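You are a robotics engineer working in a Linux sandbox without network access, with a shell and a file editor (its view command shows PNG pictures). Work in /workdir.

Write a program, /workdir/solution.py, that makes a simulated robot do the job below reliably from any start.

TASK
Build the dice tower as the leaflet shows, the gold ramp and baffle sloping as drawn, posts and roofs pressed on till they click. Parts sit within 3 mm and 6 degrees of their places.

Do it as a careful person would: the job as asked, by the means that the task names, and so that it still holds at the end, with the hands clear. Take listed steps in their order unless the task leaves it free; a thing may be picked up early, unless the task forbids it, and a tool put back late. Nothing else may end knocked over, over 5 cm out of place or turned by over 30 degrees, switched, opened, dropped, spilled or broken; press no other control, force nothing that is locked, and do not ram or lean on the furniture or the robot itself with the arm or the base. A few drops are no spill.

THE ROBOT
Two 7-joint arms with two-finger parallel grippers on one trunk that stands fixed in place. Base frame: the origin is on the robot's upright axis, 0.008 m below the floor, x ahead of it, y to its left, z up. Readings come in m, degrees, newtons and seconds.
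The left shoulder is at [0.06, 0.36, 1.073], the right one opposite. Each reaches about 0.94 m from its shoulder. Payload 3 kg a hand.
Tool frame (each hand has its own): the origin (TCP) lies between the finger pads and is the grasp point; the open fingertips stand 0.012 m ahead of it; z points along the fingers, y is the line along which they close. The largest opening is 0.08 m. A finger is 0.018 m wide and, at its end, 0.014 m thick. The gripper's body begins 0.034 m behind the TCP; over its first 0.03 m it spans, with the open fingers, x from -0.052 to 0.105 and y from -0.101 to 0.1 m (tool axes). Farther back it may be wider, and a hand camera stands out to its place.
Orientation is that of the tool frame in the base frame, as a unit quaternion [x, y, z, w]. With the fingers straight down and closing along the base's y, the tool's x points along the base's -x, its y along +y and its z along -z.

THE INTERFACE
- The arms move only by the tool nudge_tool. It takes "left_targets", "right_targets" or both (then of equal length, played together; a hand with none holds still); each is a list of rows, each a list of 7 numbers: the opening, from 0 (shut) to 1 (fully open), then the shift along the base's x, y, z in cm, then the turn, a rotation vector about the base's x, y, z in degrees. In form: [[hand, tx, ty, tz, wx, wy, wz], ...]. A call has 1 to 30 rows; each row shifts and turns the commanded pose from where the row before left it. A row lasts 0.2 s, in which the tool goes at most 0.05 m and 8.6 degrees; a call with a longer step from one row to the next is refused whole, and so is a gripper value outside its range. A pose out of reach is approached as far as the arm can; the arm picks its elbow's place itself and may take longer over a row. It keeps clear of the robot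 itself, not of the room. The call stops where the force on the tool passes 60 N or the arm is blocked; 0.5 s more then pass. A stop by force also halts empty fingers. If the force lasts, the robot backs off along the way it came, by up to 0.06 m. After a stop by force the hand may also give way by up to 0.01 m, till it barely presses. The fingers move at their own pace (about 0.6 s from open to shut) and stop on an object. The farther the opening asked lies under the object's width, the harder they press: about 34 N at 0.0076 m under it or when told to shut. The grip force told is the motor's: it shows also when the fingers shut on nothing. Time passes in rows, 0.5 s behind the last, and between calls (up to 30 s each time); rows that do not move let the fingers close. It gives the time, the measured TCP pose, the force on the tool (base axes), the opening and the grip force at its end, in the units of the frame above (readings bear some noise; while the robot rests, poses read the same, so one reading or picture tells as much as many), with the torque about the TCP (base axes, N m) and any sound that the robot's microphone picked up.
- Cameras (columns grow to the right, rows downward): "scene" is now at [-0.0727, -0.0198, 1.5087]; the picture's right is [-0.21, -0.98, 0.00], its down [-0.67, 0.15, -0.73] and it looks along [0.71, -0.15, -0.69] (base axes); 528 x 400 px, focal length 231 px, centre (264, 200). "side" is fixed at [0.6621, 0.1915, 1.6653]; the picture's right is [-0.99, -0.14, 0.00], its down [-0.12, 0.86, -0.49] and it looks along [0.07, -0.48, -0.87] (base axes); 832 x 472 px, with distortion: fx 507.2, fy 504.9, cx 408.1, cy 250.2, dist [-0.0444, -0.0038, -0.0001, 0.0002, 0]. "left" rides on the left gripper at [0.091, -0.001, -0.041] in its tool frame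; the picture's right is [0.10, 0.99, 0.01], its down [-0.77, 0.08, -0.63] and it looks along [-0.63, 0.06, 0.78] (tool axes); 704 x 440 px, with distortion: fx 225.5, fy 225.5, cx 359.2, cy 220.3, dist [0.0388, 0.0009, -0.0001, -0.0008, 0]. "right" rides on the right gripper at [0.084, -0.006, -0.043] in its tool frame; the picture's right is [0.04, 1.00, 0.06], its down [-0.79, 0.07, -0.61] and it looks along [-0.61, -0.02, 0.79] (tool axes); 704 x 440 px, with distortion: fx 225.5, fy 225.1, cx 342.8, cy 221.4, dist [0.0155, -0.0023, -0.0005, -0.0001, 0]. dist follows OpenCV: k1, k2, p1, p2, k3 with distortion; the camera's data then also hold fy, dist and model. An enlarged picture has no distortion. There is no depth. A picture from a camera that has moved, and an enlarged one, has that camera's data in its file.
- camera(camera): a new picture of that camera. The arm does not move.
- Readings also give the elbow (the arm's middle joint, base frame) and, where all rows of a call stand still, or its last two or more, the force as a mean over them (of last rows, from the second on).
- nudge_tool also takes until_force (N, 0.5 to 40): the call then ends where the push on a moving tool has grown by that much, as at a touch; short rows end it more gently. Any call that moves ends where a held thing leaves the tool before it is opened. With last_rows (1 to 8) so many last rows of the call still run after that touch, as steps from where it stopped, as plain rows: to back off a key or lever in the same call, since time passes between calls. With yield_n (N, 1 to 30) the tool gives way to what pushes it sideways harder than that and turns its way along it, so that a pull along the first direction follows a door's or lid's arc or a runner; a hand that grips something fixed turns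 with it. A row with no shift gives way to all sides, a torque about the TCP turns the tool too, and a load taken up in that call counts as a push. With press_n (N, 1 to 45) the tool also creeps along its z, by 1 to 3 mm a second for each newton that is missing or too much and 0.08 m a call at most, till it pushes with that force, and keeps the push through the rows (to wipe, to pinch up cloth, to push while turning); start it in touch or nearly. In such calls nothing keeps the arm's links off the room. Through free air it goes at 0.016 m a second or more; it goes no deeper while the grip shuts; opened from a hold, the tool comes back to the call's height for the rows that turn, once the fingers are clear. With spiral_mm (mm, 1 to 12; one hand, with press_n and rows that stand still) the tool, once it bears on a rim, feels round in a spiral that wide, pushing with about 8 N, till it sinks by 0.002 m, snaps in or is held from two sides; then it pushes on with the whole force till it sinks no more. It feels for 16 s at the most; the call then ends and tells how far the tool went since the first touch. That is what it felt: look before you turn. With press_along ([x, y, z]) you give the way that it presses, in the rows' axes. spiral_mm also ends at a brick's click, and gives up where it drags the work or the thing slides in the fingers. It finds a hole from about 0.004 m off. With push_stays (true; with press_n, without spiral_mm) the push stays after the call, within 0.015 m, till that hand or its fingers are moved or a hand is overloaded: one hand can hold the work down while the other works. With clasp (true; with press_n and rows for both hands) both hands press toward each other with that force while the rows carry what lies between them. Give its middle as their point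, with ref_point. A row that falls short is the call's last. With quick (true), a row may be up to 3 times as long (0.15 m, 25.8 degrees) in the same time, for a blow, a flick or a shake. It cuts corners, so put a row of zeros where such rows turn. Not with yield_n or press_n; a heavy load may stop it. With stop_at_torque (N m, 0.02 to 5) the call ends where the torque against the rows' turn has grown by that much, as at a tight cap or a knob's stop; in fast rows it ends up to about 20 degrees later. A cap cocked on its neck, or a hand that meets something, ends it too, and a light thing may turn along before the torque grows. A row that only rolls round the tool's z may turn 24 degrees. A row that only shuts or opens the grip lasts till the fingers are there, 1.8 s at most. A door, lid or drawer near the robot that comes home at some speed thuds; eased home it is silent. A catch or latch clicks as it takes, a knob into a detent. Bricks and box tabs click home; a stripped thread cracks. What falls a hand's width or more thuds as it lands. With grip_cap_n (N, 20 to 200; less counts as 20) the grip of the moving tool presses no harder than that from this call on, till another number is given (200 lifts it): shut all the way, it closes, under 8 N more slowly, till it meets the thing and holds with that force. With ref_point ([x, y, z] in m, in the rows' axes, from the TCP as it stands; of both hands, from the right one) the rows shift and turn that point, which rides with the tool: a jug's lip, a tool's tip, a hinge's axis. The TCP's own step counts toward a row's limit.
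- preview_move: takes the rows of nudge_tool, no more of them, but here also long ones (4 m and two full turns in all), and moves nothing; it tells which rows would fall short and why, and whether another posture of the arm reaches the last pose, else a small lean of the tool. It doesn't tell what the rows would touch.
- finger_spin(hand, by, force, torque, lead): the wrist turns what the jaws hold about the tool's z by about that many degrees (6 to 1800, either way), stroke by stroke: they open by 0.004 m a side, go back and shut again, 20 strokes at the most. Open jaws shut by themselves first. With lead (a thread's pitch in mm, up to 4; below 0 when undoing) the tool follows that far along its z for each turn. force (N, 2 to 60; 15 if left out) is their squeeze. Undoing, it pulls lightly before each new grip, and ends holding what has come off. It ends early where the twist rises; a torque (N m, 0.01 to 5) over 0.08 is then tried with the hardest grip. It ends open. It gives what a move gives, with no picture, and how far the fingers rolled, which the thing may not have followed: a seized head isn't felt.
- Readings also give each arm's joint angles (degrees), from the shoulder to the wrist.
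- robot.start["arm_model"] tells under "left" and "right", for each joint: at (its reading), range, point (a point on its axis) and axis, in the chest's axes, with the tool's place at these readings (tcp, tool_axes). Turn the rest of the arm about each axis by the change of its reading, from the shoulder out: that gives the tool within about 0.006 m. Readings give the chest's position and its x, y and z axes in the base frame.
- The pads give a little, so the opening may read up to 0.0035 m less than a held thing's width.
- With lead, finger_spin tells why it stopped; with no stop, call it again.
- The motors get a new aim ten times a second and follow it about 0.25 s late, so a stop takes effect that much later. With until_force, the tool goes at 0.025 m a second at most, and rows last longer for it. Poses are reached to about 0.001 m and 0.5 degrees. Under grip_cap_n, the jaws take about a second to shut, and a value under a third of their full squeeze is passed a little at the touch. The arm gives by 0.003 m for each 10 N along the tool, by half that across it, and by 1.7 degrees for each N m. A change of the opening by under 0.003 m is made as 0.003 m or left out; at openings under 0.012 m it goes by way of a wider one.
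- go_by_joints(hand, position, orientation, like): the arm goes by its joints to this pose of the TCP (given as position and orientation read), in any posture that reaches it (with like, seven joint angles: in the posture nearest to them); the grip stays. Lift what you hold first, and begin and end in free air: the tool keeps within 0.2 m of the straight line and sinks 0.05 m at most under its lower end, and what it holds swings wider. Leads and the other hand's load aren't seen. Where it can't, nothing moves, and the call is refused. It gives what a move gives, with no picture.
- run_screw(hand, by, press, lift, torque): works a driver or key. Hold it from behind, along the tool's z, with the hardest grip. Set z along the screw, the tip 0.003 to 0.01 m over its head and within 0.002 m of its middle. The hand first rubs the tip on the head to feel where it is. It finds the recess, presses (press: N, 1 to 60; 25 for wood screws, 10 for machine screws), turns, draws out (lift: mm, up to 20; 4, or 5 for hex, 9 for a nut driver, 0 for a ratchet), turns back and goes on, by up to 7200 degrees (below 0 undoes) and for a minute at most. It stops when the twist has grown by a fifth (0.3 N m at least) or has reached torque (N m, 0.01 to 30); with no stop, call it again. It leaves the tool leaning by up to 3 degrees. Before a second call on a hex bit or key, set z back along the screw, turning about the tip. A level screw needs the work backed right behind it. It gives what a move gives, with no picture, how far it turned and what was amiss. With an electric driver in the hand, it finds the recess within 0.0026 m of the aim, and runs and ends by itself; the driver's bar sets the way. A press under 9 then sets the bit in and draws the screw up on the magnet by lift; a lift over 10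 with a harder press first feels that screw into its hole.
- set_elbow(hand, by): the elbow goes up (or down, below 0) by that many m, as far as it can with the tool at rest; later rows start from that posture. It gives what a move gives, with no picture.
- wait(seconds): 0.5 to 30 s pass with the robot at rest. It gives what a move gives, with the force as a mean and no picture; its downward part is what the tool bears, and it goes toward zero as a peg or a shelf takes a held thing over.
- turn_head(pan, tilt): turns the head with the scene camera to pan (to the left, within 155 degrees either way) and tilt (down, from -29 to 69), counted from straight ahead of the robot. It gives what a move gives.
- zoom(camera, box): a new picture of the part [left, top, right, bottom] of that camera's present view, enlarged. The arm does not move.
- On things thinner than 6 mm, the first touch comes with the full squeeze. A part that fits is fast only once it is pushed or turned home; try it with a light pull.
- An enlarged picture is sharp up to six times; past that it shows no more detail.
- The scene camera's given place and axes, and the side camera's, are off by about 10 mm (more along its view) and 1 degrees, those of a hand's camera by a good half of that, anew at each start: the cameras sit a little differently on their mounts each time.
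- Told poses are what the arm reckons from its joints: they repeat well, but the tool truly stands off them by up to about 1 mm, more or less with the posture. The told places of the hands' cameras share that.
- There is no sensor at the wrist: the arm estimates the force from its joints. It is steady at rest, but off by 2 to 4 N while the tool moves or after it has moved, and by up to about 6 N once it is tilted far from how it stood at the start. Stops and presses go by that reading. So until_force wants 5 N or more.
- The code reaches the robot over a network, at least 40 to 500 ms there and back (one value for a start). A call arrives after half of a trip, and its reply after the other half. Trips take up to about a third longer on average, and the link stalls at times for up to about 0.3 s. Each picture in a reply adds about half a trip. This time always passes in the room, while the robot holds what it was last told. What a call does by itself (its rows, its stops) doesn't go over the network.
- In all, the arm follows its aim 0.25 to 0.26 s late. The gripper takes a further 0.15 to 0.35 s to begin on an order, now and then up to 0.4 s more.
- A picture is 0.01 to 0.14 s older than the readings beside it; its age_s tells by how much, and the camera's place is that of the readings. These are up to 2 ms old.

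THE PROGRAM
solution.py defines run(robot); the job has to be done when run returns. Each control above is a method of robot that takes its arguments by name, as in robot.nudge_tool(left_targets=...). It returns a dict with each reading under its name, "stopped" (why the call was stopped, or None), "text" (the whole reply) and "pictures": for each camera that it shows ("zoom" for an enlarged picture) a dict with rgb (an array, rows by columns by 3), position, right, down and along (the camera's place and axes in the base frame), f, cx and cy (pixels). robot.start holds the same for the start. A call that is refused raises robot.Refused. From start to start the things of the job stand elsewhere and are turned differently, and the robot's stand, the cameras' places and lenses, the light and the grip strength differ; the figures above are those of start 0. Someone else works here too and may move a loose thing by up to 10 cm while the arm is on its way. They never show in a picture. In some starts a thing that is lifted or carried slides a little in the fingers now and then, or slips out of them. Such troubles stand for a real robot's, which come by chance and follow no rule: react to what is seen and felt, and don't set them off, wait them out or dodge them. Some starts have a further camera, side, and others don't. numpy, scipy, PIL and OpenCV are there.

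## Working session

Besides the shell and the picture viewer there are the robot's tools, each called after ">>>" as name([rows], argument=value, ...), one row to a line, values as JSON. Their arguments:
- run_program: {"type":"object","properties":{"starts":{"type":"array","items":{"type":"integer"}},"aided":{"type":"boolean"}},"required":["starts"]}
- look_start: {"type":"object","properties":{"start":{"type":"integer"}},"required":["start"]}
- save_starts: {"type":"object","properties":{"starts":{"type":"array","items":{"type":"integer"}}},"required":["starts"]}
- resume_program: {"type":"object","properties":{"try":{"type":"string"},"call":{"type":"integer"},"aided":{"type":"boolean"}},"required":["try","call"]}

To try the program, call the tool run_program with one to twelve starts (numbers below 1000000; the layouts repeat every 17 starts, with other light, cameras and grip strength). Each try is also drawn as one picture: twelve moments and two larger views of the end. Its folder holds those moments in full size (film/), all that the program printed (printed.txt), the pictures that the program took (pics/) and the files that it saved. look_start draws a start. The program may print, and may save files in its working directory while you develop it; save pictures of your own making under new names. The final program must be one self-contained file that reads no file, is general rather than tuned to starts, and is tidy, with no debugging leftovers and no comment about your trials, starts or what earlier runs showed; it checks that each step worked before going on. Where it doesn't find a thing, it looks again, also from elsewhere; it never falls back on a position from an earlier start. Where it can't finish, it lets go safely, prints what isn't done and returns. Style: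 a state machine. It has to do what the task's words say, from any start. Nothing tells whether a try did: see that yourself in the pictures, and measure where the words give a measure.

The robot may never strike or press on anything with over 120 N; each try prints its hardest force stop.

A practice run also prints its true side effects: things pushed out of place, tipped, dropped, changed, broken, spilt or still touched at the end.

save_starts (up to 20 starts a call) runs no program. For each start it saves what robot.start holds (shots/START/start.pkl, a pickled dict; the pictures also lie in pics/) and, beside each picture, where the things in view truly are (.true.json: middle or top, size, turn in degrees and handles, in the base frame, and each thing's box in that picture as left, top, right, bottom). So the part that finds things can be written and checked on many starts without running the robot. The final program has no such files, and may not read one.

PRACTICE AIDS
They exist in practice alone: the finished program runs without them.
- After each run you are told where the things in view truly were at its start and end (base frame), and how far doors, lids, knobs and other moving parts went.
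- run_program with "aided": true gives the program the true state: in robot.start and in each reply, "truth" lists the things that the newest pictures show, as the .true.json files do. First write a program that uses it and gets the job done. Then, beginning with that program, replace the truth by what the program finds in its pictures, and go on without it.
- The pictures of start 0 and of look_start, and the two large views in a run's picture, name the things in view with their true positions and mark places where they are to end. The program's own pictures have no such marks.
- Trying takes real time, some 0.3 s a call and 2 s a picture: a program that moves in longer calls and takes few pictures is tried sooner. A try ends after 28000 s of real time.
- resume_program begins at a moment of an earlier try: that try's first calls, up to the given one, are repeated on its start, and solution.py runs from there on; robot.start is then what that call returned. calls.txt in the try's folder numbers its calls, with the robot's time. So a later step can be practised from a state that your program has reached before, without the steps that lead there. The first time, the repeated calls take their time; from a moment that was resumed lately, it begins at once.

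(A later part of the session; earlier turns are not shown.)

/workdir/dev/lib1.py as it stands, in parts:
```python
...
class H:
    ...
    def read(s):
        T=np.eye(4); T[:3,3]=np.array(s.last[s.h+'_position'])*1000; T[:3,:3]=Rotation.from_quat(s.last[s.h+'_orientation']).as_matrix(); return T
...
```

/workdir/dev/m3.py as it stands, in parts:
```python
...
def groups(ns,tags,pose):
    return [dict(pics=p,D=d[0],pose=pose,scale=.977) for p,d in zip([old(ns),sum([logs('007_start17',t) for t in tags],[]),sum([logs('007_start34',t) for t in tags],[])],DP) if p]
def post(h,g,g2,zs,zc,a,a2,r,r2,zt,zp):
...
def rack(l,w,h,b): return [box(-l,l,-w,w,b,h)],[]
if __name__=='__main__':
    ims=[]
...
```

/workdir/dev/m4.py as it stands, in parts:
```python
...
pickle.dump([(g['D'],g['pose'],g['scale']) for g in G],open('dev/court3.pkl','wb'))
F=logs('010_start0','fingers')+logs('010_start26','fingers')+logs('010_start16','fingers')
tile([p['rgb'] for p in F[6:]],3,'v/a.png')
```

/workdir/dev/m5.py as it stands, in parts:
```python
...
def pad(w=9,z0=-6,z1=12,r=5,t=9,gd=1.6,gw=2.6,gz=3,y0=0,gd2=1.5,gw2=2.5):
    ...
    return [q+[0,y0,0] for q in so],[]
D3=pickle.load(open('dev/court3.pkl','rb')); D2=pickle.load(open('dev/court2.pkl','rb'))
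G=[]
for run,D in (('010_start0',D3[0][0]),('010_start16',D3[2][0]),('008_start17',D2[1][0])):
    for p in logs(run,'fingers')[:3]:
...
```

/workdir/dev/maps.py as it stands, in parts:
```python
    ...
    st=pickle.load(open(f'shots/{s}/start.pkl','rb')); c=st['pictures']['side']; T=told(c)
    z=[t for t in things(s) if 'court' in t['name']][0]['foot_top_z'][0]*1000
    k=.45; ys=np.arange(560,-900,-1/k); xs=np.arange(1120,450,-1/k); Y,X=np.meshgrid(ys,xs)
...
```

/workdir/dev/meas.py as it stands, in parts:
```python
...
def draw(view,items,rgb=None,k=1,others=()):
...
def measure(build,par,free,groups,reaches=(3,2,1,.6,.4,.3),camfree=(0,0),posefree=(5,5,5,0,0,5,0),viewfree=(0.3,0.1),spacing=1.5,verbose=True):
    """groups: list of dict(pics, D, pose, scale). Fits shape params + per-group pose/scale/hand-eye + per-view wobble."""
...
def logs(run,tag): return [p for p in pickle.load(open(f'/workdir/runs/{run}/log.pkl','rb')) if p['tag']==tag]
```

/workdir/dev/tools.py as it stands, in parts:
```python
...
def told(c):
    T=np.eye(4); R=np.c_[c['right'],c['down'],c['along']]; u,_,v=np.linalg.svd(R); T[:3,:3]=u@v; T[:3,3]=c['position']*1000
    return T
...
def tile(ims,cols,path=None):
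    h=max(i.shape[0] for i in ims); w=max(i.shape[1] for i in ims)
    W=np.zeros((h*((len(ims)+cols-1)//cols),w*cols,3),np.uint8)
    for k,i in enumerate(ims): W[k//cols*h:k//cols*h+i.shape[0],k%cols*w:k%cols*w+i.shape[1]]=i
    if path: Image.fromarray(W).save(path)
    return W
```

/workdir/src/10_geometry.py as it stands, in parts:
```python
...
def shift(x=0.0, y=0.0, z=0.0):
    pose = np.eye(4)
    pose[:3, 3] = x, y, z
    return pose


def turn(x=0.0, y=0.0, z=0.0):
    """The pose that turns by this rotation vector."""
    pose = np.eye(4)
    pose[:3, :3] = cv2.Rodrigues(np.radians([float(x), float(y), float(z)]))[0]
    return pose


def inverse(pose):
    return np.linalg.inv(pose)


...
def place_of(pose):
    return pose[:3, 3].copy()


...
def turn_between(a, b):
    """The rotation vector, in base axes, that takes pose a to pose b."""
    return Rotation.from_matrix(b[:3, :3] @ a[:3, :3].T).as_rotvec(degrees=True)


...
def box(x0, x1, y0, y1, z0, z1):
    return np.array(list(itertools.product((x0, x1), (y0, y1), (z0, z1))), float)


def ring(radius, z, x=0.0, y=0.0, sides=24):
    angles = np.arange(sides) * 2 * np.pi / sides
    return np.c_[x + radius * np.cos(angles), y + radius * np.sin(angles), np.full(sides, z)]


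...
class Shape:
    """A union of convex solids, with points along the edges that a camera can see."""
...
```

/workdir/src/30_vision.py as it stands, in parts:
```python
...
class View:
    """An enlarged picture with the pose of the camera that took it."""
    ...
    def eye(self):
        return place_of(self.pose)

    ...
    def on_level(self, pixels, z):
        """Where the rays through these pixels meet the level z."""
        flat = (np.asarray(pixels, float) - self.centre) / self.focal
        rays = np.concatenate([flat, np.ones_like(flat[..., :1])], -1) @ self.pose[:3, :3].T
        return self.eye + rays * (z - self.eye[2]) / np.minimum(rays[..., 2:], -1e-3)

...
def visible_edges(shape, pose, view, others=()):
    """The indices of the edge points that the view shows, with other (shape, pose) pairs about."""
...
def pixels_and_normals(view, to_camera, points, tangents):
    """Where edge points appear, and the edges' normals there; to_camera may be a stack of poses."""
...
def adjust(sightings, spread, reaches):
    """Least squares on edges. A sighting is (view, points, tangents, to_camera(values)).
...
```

View /workdir/v/a.png

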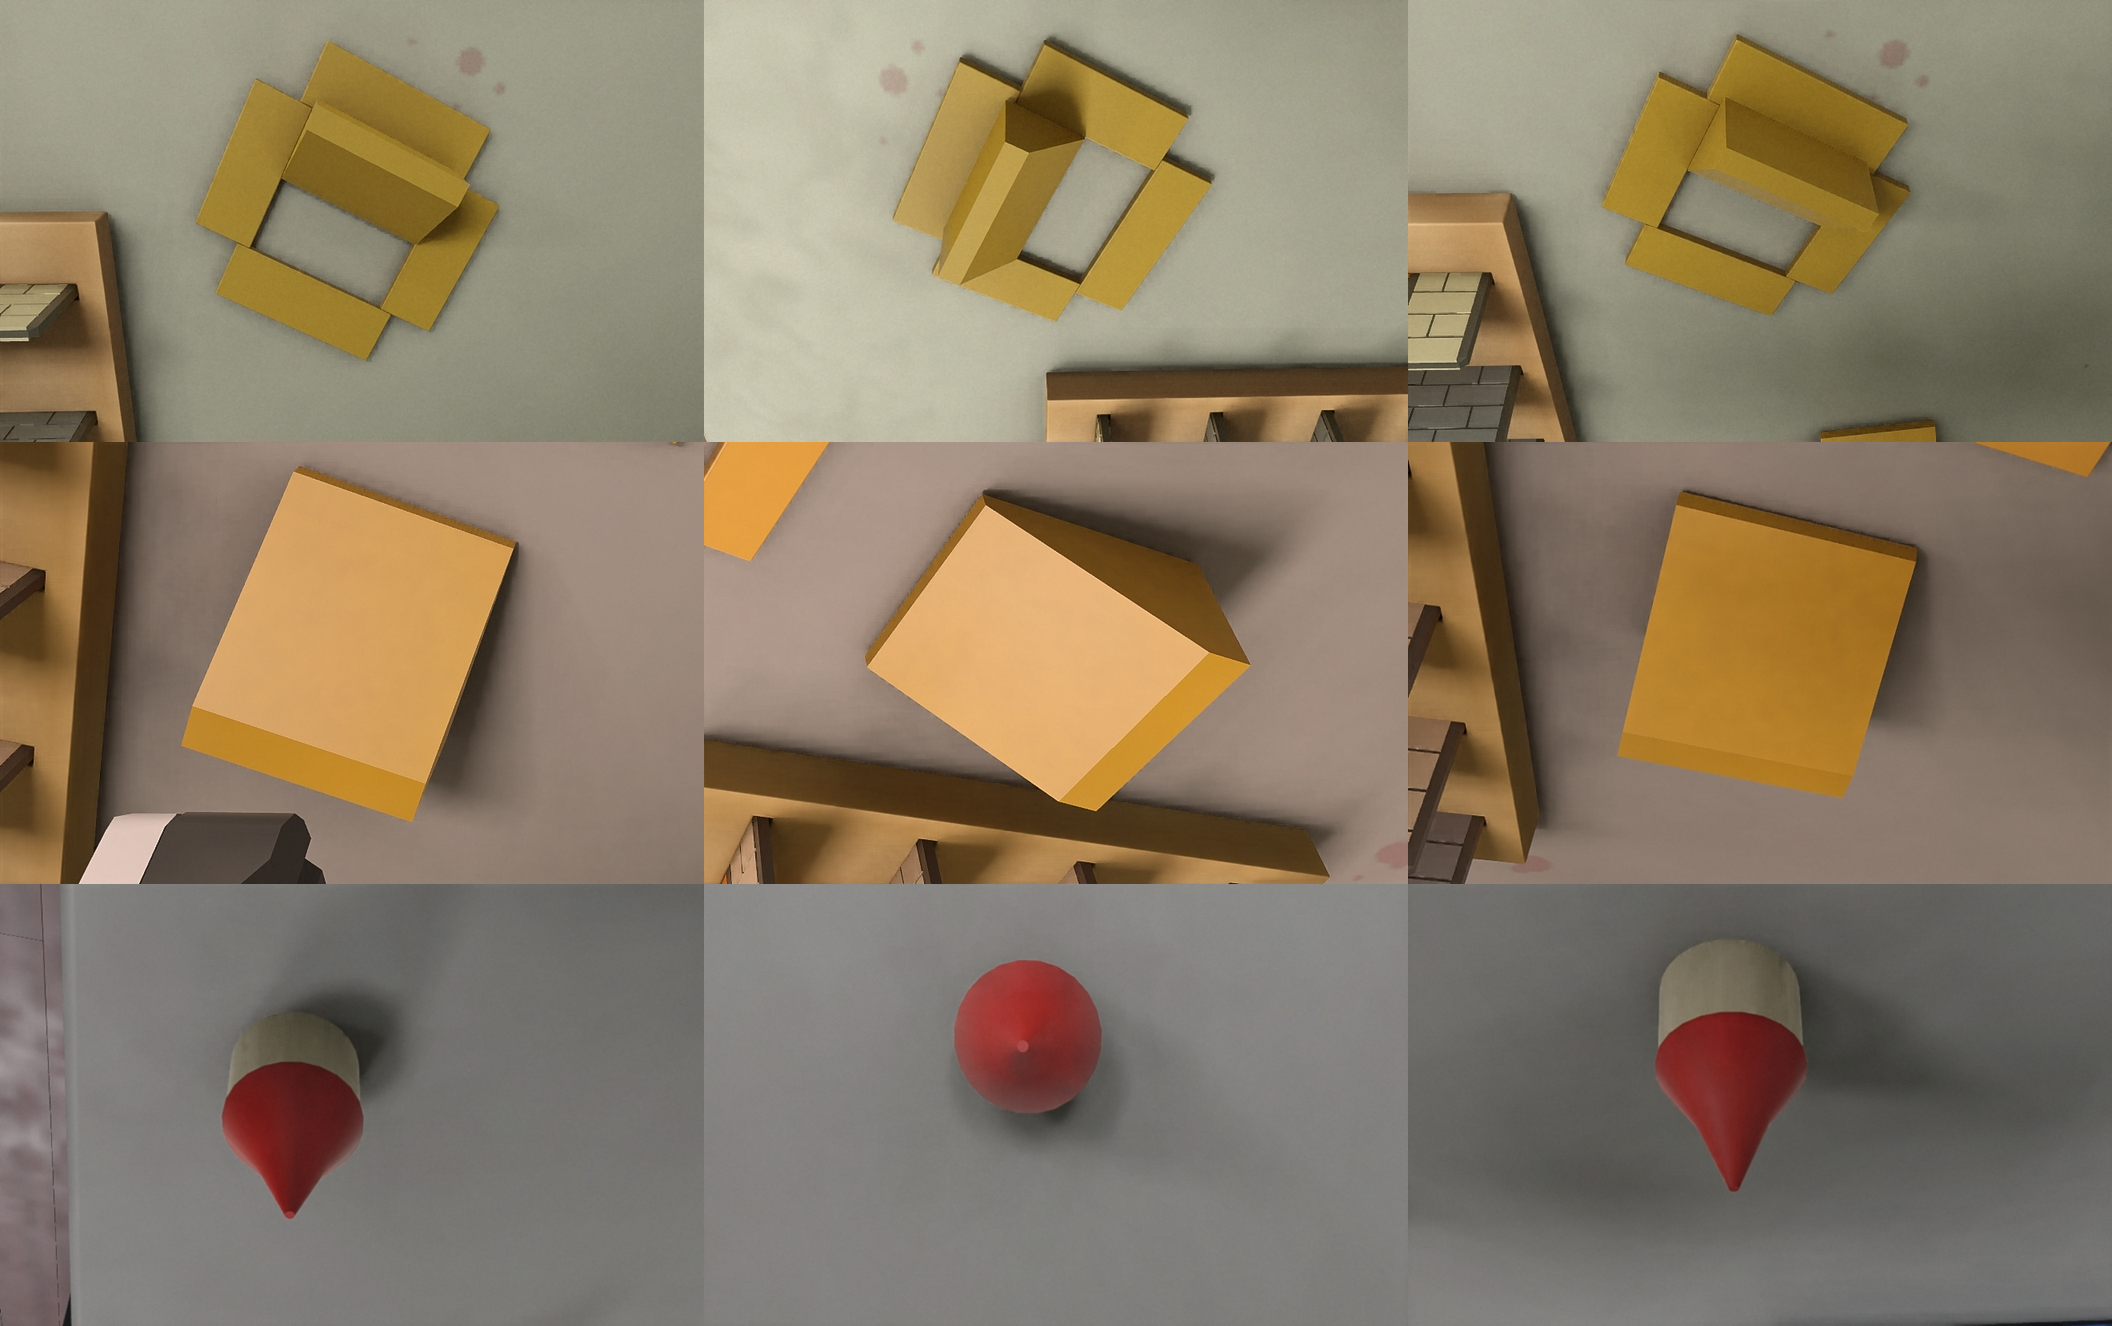

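View /workdir/v/b.png

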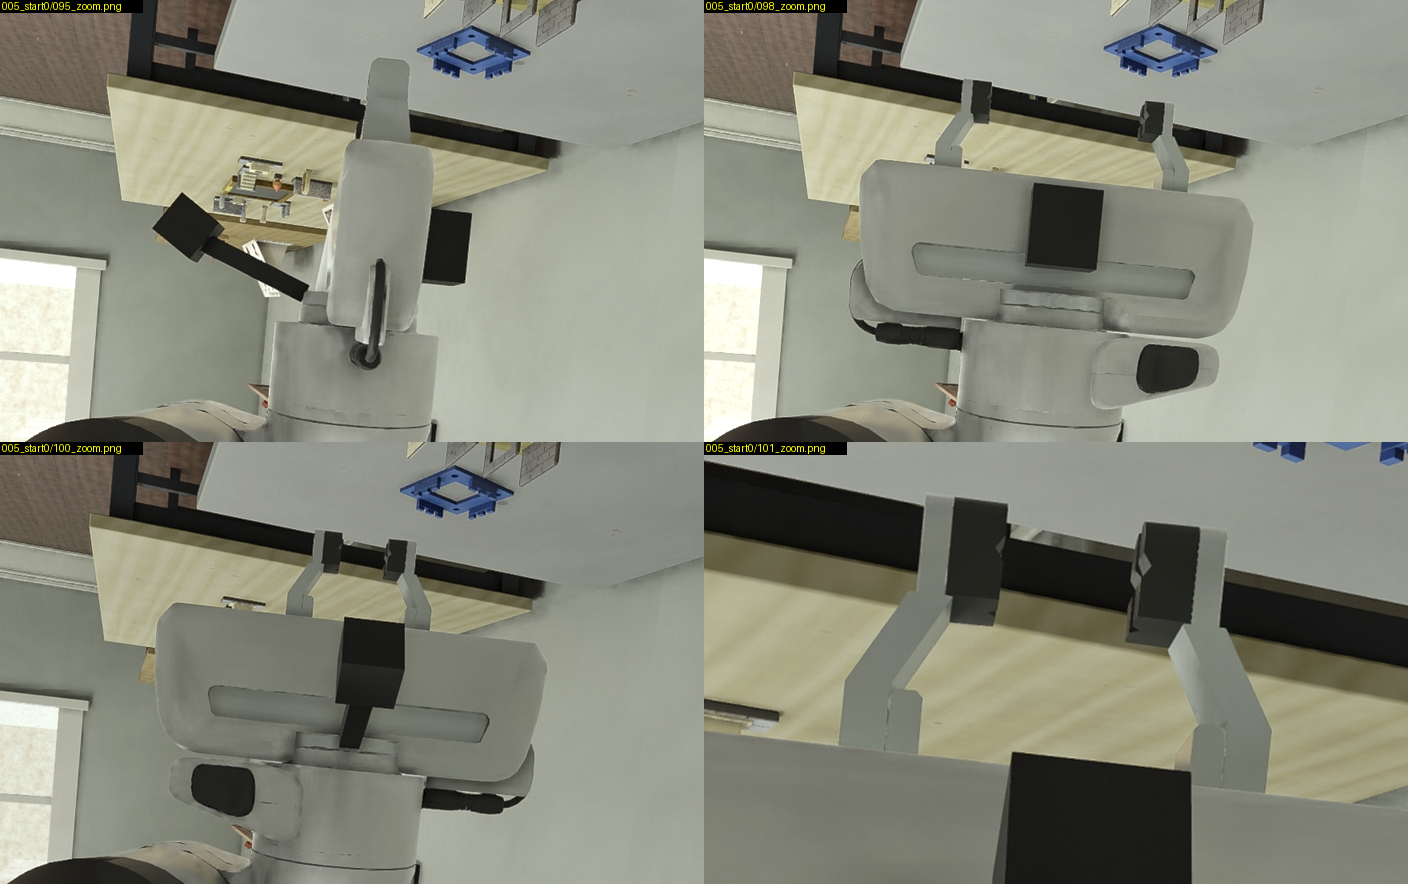

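```bash
cd /workdir && export OMP_NUM_THREADS=1 OPENBLAS_NUM_THREADS=1 && cat > dev/m6.py <<'EOF'
from meas import *
import re
exec(re.search(r'def pad.*?\[\]\n',open('dev/m5.py').read(),re.S).group(0))
PAD=Shape(*pad(w=8.75,z0=-6,z1=11.5,r=4.4,t=9.5,gd=1.5,gw=2.3,gz=2.8),spacing=.8)
def fingercal(P):
    D=np.eye(4); V=[View(p,told(p)) for p in P]
    def sight(D):
        out=[]
        for p,v in zip(P,V):
            v.pose=told(p)@D
            for s in (0,180):
                T=p['tool']@turn(z=s)@shift(y=p['width']/2); i=visible_edges(PAD,T,v); i=i[~((PAD.points[i,2]<-5)&(PAD.points[i,1]>7))]
                out.append((v,PAD.points[i],PAD.tangents[i],lambda x,T=T,c=v.pose:inverse(c@shift(*x[:3])@turn(*x[3:]))@T))
        return out
    S=sight(D); X=np.array([(a,b,c,0,0,0) for a in np.arange(-12,12.1,1) for b in np.arange(-12,12.1,1) for c in np.arange(-12,12.1,3)])
    sc=0
    for v,pts,tg,f in S:
        T=np.repeat(f(np.zeros(6))[None],len(X),0); T[:,:3,3]-=X[:,:3]
        px,nm=pixels_and_normals(v,T,pts[::3],tg[::3]); sl=np.round(np.arctan2(nm[...,1],nm[...,0])*12/np.pi).astype(int)%12
        u=np.clip(np.round(px).astype(int),0,v.size-1); sc=sc+np.minimum(v.gaps[sl,u[...,1],u[...,0]]/4/(v.focal/100),1.5).mean(1)
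    D=shift(*X[sc.argmin(),:3])
    for k in range(2):
        x,m=adjust(sight(D),[3,3,3,.2,.2,.5],(1.2,.8,.5,.3)); D=D@shift(*x[:3])@turn(*x[3:])
    print('cal',place_of(D),turn_between(np.eye(4),D),[round(a.mean(),2) for a in m]); return D
def baffle(h,a,t,x0,x1,x2,x3,w,H,o,lip):
    return [box(-h,x0,-a,a,0,t),box(x3,h,-a,a,0,t),box(-a,a,o,h,0,t),box(-a,a,-h,-o,0,t),
      np.array([(x,y,z) for x,z in((x0,0),(x0,H),(x1,H),(x2,lip),(x2,0)) for y in(-w,w)])],[]
def ramp(l,w,H,lip,x1): return [np.array([(x,y,z) for x,z in((-l,0),(-l,lip),(x1,H),(l,H),(l,0)) for y in(-w,w)])],[]
def roof(r,h,r1,r2,h2,r3,H): return [np.vstack([ring(r,0),ring(r,h)]),np.vstack([ring(r1,h),ring(r2,h2)]),np.vstack([ring(r2,h2),ring(r3,H)])],[]
if __name__=='__main__':
    G=[];ims=[]
    def add(b,par,g,idx):
        S=Shape(*b(**par),scale=g['scale'],spacing=1)
        for i in idx: ims.append(draw(g['views'][i],[(S,g['pose'])],g['pics'][i]['rgb']))
    for r,sc in (('010_start0',.977),('010_start26',1),('010_start16',.927)):
        F=logs(r,'fingers'); fingercal(F[:3]); D=fingercal(F[3:]); P=logs(r,'baffle'); t=[t for t in P[0]['truth'] if 'baffle' in t['name']][0]
        G.append(dict(pics=P,D=D,scale=sc,pose=shift(t['centre'][0]*1000,t['centre'][1]*1000,t['foot_top_z'][0]*1000)@turn(z=t['yaw']+90)))
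    par=dict(h=43,a=28,t=3,x0=-25,x1=-19,x2=0,x3=25,w=25,H=30,o=25.2,lip=3)
    par=measure(baffle,par,[k for k in par if k not in('h',)],G,camfree=(.5,.3)); add(baffle,par,G[1],[0,1,2])
    DP=pickle.load(open('dev/court2.pkl','rb')); G2=[]
    for r in('007_start17','007_start34'):
        g=dict(pics=logs(r,'baffle'),D=np.eye(4) if '34' in r else fingercal(logs('008_start17','fingers')[3:]),scale=.977,pose=G[0]['pose']); measure(baffle,par,[],[g],camfree=(3,.3),reaches=(6,4,3,2,1,.5))
        G2.append(dict(pics=logs(r,'ramp'),D=g['D'],scale=.977,pose=shift(793,-9,748)@turn(z=-22)))
    par=dict(l=27,w=25,H=32,lip=4,x1=20)
    par=measure(ramp,par,list(par),G2); add(ramp,par,G2[0],[1])
    P=logs('008_start17','roof'); v=View(P[1],told(P[1])@DP[1][0]); c=v.on_level([1027-704,1036-884],766)
    G3=[dict(pics=P,D=DP[1][0],scale=.977,pose=shift(c[0],c[1],748))]
    par=dict(r=11,h=18,r1=11.5,r2=5,h2=29,r3=.8,H=42)
    par=measure(roof,par,list(par),G3,reaches=(5,4,3,3,2,2,1,1,.6,.4,.3),posefree=(5,5,.3,0,0,0,0),spacing=.8); add(roof,par,G3[0],[0,2])
    tile(ims,3,'v/a.png')
EOF
python3 dev/m6.py
```

```text
cal [-6.75  4.05  4.72] [ 0.    0.1  -0.17] [np.float64(0.41), np.float64(0.79), np.float64(0.77), np.float64(0.94), np.float64(0.91), np.float64(0.88)]
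cal [-0.13  3.11  8.38] [ 0.37  0.24 -0.5 ] [np.float64(0.87), np.float64(0.88), np.float64(0.94), np.float64(0.92), np.float64(0.93), np.float64(0.97)]
cal [8.81 6.39 2.82] [-0.38 -0.36 -0.3 ] [np.float64(0.67), np.float64(0.82), np.float64(0.9), np.float64(0.87), np.float64(0.84), np.float64(0.9)]
cal [  3.3    1.45 -10.91] [ 0.1  -0.56 -0.06] [np.float64(0.75), np.float64(0.72), np.float64(0.89), np.float64(0.81), np.float64(0.8), np.float64(0.88)]
cal [ 3.62 -2.19 -9.66] [ 0.3   0.13 -0.06] [np.float64(0.54), np.float64(0.77), np.float64(0.87), np.float64(0.8), np.float64(0.83), np.float64(0.88)]
cal [-6.1  -0.51  4.46] [ 0.22 -0.2  -0.1 ] [np.float64(0.84), np.float64(0.89), np.float64(0.95), np.float64(0.85), np.float64(0.88), np.float64(0.88)]
found 0.88 medabs 0.13 {'h': 43.0, 'a': 28.27, 't': 0.03, 'x0': -26.98, 'x1': -19.89, 'x2': -0.81, 'x3': 24.16, 'w': 24.04, 'H': 26.28, 'o': 24.1, 'lip': 1.0}
 pose [705.59  52.1  751.6 ] yaw -24.69 tilt 0.00 scale 0.9770 D [-0.5   3.09  8.27] [ 0.31  0.46 -0.59] wob rms [0.07 0.06 0.32 0.02 0.02 0.03]
 pose [685.35 217.36 739.26] yaw -25.48 tilt 0.00 scale 1.0000 D [  2.64   1.41 -10.95] [ 0.17 -0.33 -0.19] wob rms [0.08 0.08 0.23 0.04 0.03 0.05]
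 pose [722.24  49.22 749.85] yaw -41.98 tilt 0.00 scale 0.9270 D [-6.84 -0.6   5.38] [ 0.19  0.08 -0.35] wob rms [0.08 0.1  0.32 0.07 0.05 0.03]
cal [ -0.96   2.39 -10.29] [-0.28  0.35 -0.47] [np.float64(0.86), np.float64(0.81), np.float64(0.89), np.float64(0.86), np.float64(0.86), np.float64(0.86)]
found 0.89 medabs 0.11 {'h': 43.0, 'a': 28.27, 't': 0.03, 'x0': -26.98, 'x1': -19.89, 'x2': -0.81, 'x3': 24.16, 'w': 24.04, 'H': 26.28, 'o': 24.1, 'lip': 1.0}
 pose [705.4   51.72 751.29] yaw -24.98 tilt 0.00 scale 0.9770 D [-1.4   2.09 -9.94] [-0.42  0.37 -0.43] wob rms [0.05 0.09 0.15 0.08 0.03 0.04]
found 0.81 medabs 0.13 {'h': 43.0, 'a': 28.27, 't': 0.03, 'x0': -26.98, 'x1': -19.89, 'x2': -0.81, 'x3': 24.16, 'w': 24.04, 'H': 26.28, 'o': 24.1, 'lip': 1.0}
 pose [705.68  51.08 751.07] yaw -24.53 tilt 0.00 scale 0.9770 D [ 1.34 -2.94  3.44] [0.38 0.12 0.01] wob rms [0.12 0.17 0.13 0.05 0.07 0.03]
found 0.97 medabs 0.06 {'l': 27.07, 'w': 25.09, 'H': 30.88, 'lip': 3.73, 'x1': 17.03}
 pose [793.22  -9.02 748.85] yaw -21.93 tilt 0.00 scale 0.9770 D [-1.4   2.09 -9.94] [-0.42  0.37 -0.43] wob rms [0.11 0.06 0.08 0.06 0.01 0.03]
 pose [793.96  -9.11 748.6 ] yaw -21.49 tilt 0.00 scale 0.9770 D [ 1.34 -2.94  3.44] [0.38 0.12 0.01] wob rms [0.16 0.09 0.1  0.04 0.02 0.05]
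found 0.92 medabs 0.20 {'r': 12.12, 'h': 16.04, 'r1': 12.58, 'r2': 6.13, 'h2': 26.5, 'r3': 0.36, 'H': 40.82}
 pose [ 535.21 -365.84  748.27] yaw 0.00 tilt 0.00 scale 0.9770 D [ 0.65 -1.92  7.63] [-0.51 -0.15  0.22] wob rms [0.3  0.1  0.18 0.04 0.02 0.01]
```

View /workdir/v/a.png

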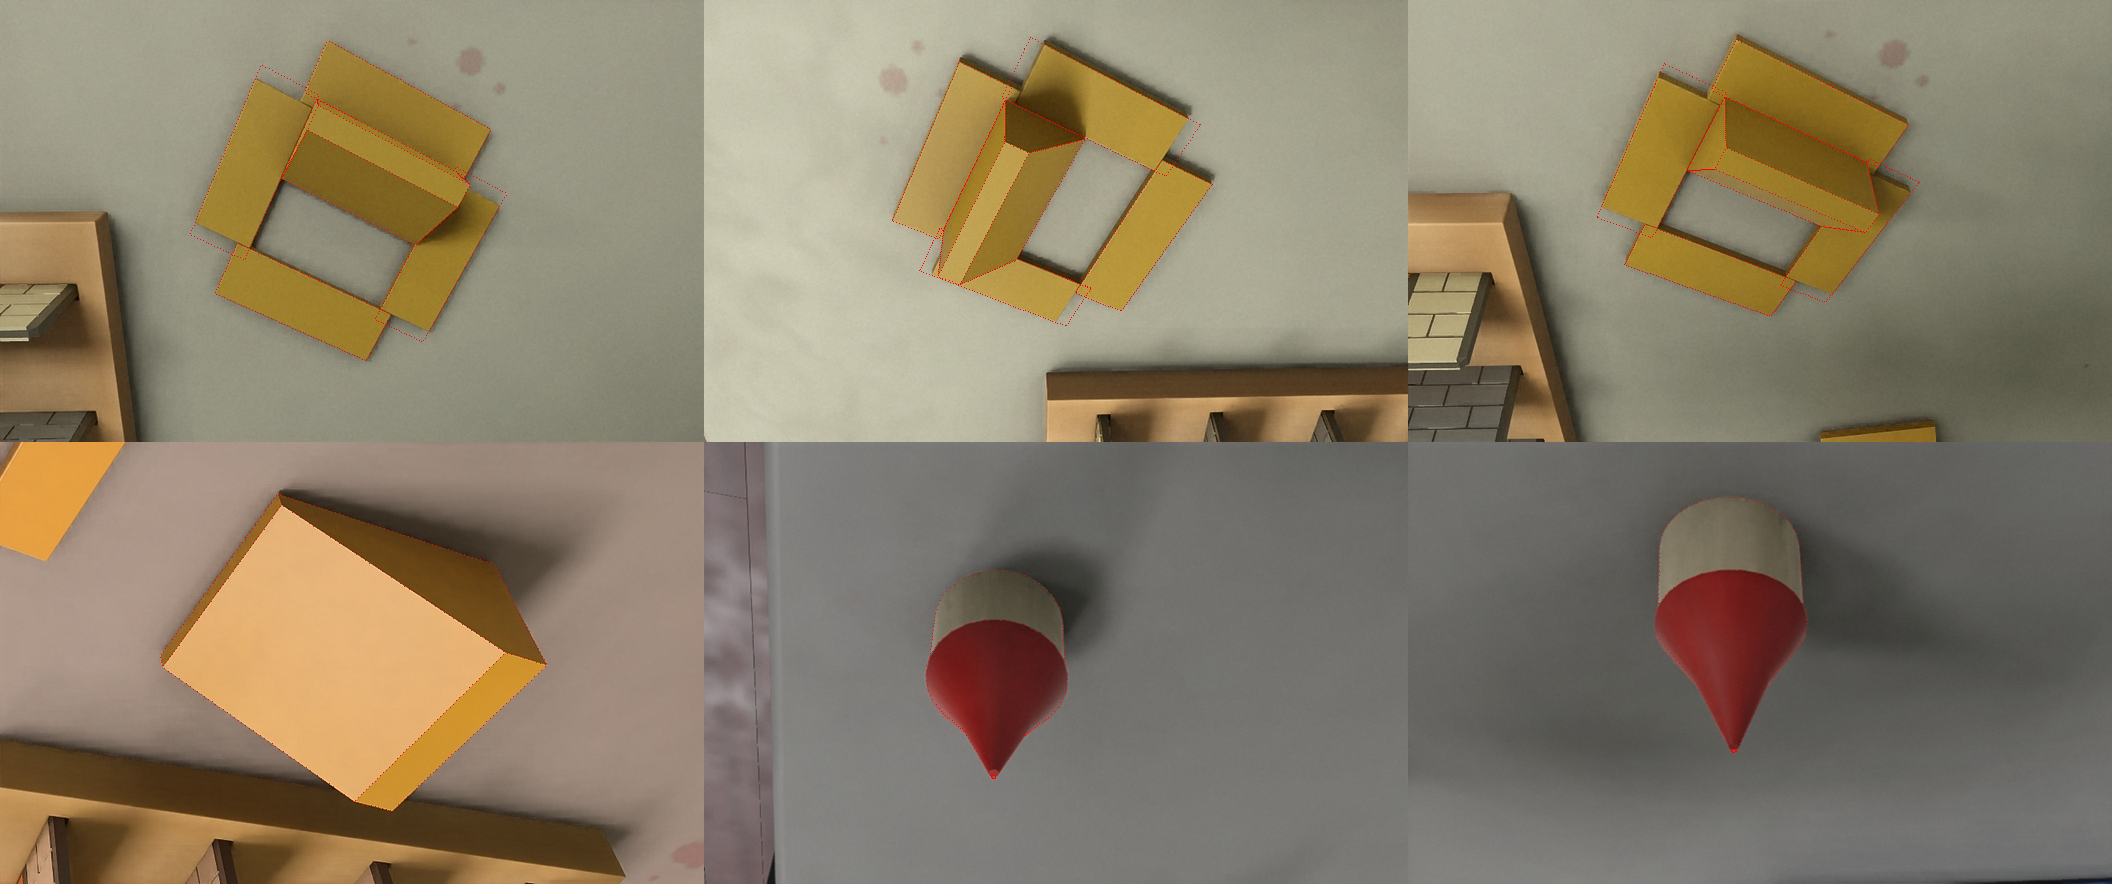

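```bash
cd /workdir && export OMP_NUM_THREADS=1 OPENBLAS_NUM_THREADS=1 && python3 - <<'EOF'
s=open('dev/m6.py').read()
s=s.replace("def baffle(h,a,","def baffle(h,a,b,").replace("box(-a,a,o,h,0,t),box(-a,a,-h,-o,0,t)","box(-b,b,o,h,0,t),box(-b,b,-h,-o,0,t)").replace("box(-h,x0,-a,a,0,t)","box(-h,-x3,-a,a,0,t)")
s=s.replace("par=dict(h=43,a=28,t=3,x0=-25,x1=-19,x2=0,x3=25,w=25,H=30,o=25.2,lip=3)","par=dict(h=43,a=28.2,b=24.2,t=4,x0=-27,x1=-20,x2=0,x3=24,w=24,H=30,o=24.1,lip=4)").replace("not in('h',)","not in('t',)")
s=s.replace("par=dict(r=11,h=18,r1=11.5,r2=5,h2=29,r3=.8,H=42)","par=dict(r=12,h=16,r1=12.5,r2=5,h2=29,r3=.8,H=40)").replace("reaches=(5,4,3,3,2,2,1,1,.6,.4,.3)","reaches=(2,2,1,1,.6,.4,.3,.2)")
open('dev/m6.py','w').write(s)
EOF
python3 dev/m6.py | grep -A1 found | cut -c1-200
```

```text
found 0.94 medabs 0.16 {'h': 43.44, 'a': 28.54, 'b': 24.2, 't': 4.0, 'x0': -27.31, 'x1': -20.12, 'x2': -0.87, 'x3': 24.49, 'w': 24.34, 'H': 30.63, 'o': 24.45, 'lip': 5.07}
 pose [705.68  52.07 747.07] yaw -24.74 tilt 0.00 scale 0.9770 D [-0.28  3.68  6.24] [ 0.39  0.38 -0.54] wob rms [0.25 0.06 0.35 0.02 0.05 0.03]
--
found 0.95 medabs 0.13 {'h': 43.44, 'a': 28.54, 'b': 24.2, 't': 4.0, 'x0': -27.31, 'x1': -20.12, 'x2': -0.87, 'x3': 24.49, 'w': 24.34, 'H': 30.63, 'o': 24.45, 'lip': 5.07}
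 pose [705.44  51.71 747.32] yaw -24.95 tilt 0.00 scale 0.9770 D [ -1.25   2.85 -12.37] [-0.34  0.33 -0.45] wob rms [0.09 0.08 0.09 0.07 0.04 0.02]
found 0.92 medabs 0.16 {'h': 43.44, 'a': 28.54, 'b': 24.2, 't': 4.0, 'x0': -27.31, 'x1': -20.12, 'x2': -0.87, 'x3': 24.49, 'w': 24.34, 'H': 30.63, 'o': 24.45, 'lip': 5.07}
 pose [705.8   51.05 747.6 ] yaw -24.58 tilt 0.00 scale 0.9770 D [ 1.56 -1.83  0.72] [0.46 0.05 0.08] wob rms [0.08 0.16 0.15 0.07 0.1  0.03]
found 0.96 medabs 0.06 {'l': 27.39, 'w': 25.39, 'H': 31.24, 'lip': 3.78, 'x1': 17.24}
 pose [794.35  -9.84 748.48] yaw -21.91 tilt 0.00 scale 0.9770 D [ -1.25   2.85 -12.37] [-0.34  0.33 -0.45] wob rms [0.13 0.04 0.12 0.04 0.02 0.02]
--
found 0.96 medabs 0.16 {'r': 12.12, 'h': 16.02, 'r1': 12.57, 'r2': 6.04, 'h2': 26.62, 'r3': 0.77, 'H': 39.95}
 pose [ 535.19 -365.84  748.28] yaw 0.00 tilt 0.00 scale 0.9770 D [ 0.65 -1.92  7.63] [-0.51 -0.15  0.22] wob rms [0.29 0.08 0.21 0.06 0.03 0.01]
```

```bash
cd /workdir && grep -v '^$' runs/008_start17/printed.txt | grep -n -i -E "snap|stop|press|touch|force" | cut -c1-330 | head -20; sed -n 1,6p runs/008_start17/calls.txt | cut -c1-200; python3 - <<'EOF'
import pickle
st=pickle.load(open('/workdir/shots/0/start.pkl','rb')); print(st['text'][-700:])
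import glob
print({(h,pickle.load(open(f,'rb'))['pictures'][h]['rgb'].shape,pickle.load(open(f,'rb'))['pictures'][h].get('model')) for f in glob.glob('/workdir/shots/*/start.pkl') for h in ('left','right')})
print(sorted({round(float(pickle.load(open(f,'rb'))['pictures'][h].get('dist',[0])[0]),2) for f in glob.glob('/workdir/shots/*/start.pkl') for h in ('left','right')}))
EOF
```

```text
47:down right t 93.8 p [ 787.4 -308.6  859.6] err [-0.1  1.4  8.6] [-0.1  0.2 -0.2] F [0.3, -0.7, 1.3] w 0.0175 34.3 stopped in row 14 (right hand): the force on the tool changed by as much as was asked; the commanded pose now lies on the row's line, as far along as the tool got ["stopped in row 14 (right hand): the force on the
48:press20 right t 95.4 p [ 788.4 -308.4  859. ] err [ 1.   0.2 -0.6] [-0.  -0.1  0. ] F [-2.9, -0.6, 20.9] w 0.0175 33.8  
49:press40 right t 97.0 p [ 788.9 -309.2  858. ] err [ 0.5 -0.8 -1. ] [ 0.1 -0.6  0. ] F [-10.6, -3.3, 39.4] w 0.0175 33.6  ['heard: snap']
63:down right t 123.8 p [ 774.5 -382.2  859. ] err [0.3 0.7 5.4] [-0.2 -0.1  0.4] F [-1.8, -0.6, 1.0] w 0.0175 34.0 stopped in row 18 (right hand): the force on the tool changed by as much as was asked; the commanded pose now lies on the row's line, as far along as the tool got ["stopped in row 18 (right hand): the force on the 
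64:press20 right t 125.4 p [ 774.7 -382.1  858.8] err [ 0.2  0.1 -0.2] [0. 0. 0.] F [-3.8, 0.0, 19.6] w 0.0175 34.2  
65:press40 right t 127.0 p [ 775.9 -382.4  857.6] err [ 1.2 -0.3 -1.2] [-0.2 -0.8 -0.1] F [-10.6, -0.5, 39.0] w 0.0175 33.2  ['heard: snap']
79:down right t 152.8 p [ 714.9 -296.2  866.8] err [ 0.7 -1.5 13.7] [-0.1  0.3 -0.3] F [-0.6, 0.7, 1.4] w 0.0175 33.8 stopped in row 10 (right hand): the force on the tool changed by as much as was asked; the commanded pose now lies on the row's line, as far along as the tool got ["stopped in row 10 (right hand): the force on th
80:press20 right t 154.4 p [ 716.1 -295.9  866.9] err [1.2 0.3 0.1] [-0.1  0.  -0. ] F [-1.7, -1.6, 20.8] w 0.0175 34.1  
81:press40 right t 156.1 p [ 719.8 -296.2  865.9] err [ 3.7 -0.3 -1. ] [-0.1 -0.9  0. ] F [0.1, -3.2, 40.8] w 0.0175 34.6  
95:down right t 181.2 p [ 701.  -368.3  867.6] err [ 0.2  0.  11.9] [-0.  -0.1  0. ] F [0.2, -0.8, 2.0] w 0.0175 33.7 stopped in row 8 (right hand): the force on the tool changed by as much as was asked; the commanded pose now lies on the row's line, as far along as the tool got ["stopped in row 8 (right hand): the force on the 
96:press20 right t 182.8 p [ 702.3 -368.3  867.4] err [ 1.3  0.  -0.2] [0. 0. 0.] F [-0.4, -2.8, 19.8] w 0.0175 33.5  
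97:press40 right t 184.4 p [ 705.5 -369.2  866.9] err [ 3.2 -0.9 -0.5] [-0.1 -0.9 -0.1] F [-0.6, -4.0, 39.3] w 0.0175 33.7  
114:down right t 221.5 p [ 708.1 -330.8  824.2] err [-2.   1.  16.4] [0.2 0.8 0.5] F [-1.2, 1.2, -0.6] w 0.0032 34.1 stopped in row 15 (right hand): the force on the tool changed by as much as was asked; the commanded pose now lies on the row's line, as far along as the tool got ["stopped in row 15 (right hand): the force on the
128:enter right t 245.6 p [ 739.7 -375.   915.6] err [ 1.  -1.  10.9] [ 0.1  0.3 -0.2] F [1.1, 0.1, 1.4] w 0.0637 34.2 stopped in row 7 (right hand): the force on the tool changed by as much as was asked; the commanded pose now lies on the row's line, as far along as the tool got ["stopped in row 7 (right hand): the force on the
129:down right t 247.1 p [ 740.1 -375.1  914.9] err [ 0.4 -0.1 13.3] [0.1 0.1 0.1] F [-0.2, -0.7, 1.5] w 0.0637 33.9 stopped in row 4 (right hand): the force on the tool changed by as much as was asked; the commanded pose now lies on the row's line, as far along as the tool got ["stopped in row 4 (right hand): the force on the t
143:enter right t 271.5 p [ 754.  -301.9  916.1] err [ 0.6 -1.4 11.6] [ 0.1 -0.8 -0.4] F [-0.8, -1.1, 3.0] w 0.0637 33.9 stopped in row 8 (right hand): the force on the tool changed by as much as was asked; the commanded pose now lies on the row's line, as far along as the tool got ["stopped in row 8 (right hand): the force on t
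144:down right t 272.9 p [ 754.3 -301.9  916.2] err [ 0.3  0.  14.1] [-0.   0.4 -0.2] F [-1.4, -0.7, 2.2] w 0.0637 33.9 stopped in row 4 (right hand): the force on the tool changed by as much as was asked; the commanded pose now lies on the row's line, as far along as the tool got ["stopped in row 4 (right hand): the force on th
1 2.0 s nudge_tool
2 4.7 s nudge_tool
3 6.3 s nudge_tool
4 6.4 s zoom
5 8.5 s nudge_tool
6 8.6 s zoom
0.608, 0.0016, 1.0052]
left_orientation: [-0.001, 1.0, 0.0, 0.0]
left_contact_force: [0.0, 0.0, 0.0]
left_torque: [0.0, 0.0, 0.0]
left_width: 0.0801
left_grasp_force: 0.0
left_joint angles: [27.7, 22.0, 6.3, 98.6, -2.7, 59.6, 34.9]
left_elbow: [0.2278, 0.262, 1.3349]
right_position: [0.3929, -0.3459, 1.0862]
right_orientation: [0.0, 1.0, 0.0, 0.001]
right_contact_force: [0.0, 0.0, 0.0]
right_torque: [0.0, 0.0, 0.0]
right_width: 0.0801
right_grasp_force: 0.1
right_joint angles: [2.4, -40.2, 0.0, 153.3, 0.0, 66.8, 2.5]
right_elbow: [-0.0811, -0.366, 1.3681]
chest position: [0.0, 0.0003, 1.0731]
chest axes: [[1.0, 0.0004, 0.0], [-0.0004, 1.0, 0.0], [0.0, 0.0, 1.0]]
head pan, tilt: [-12.2, 43.5]
{('left', (440, 704, 3), 'radial'), ('right', (440, 704, 3), 'radial')}
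[-0.0, 0.01, 0.02, 0.03, 0.04, 0.05, 0.06, 0.07]
```

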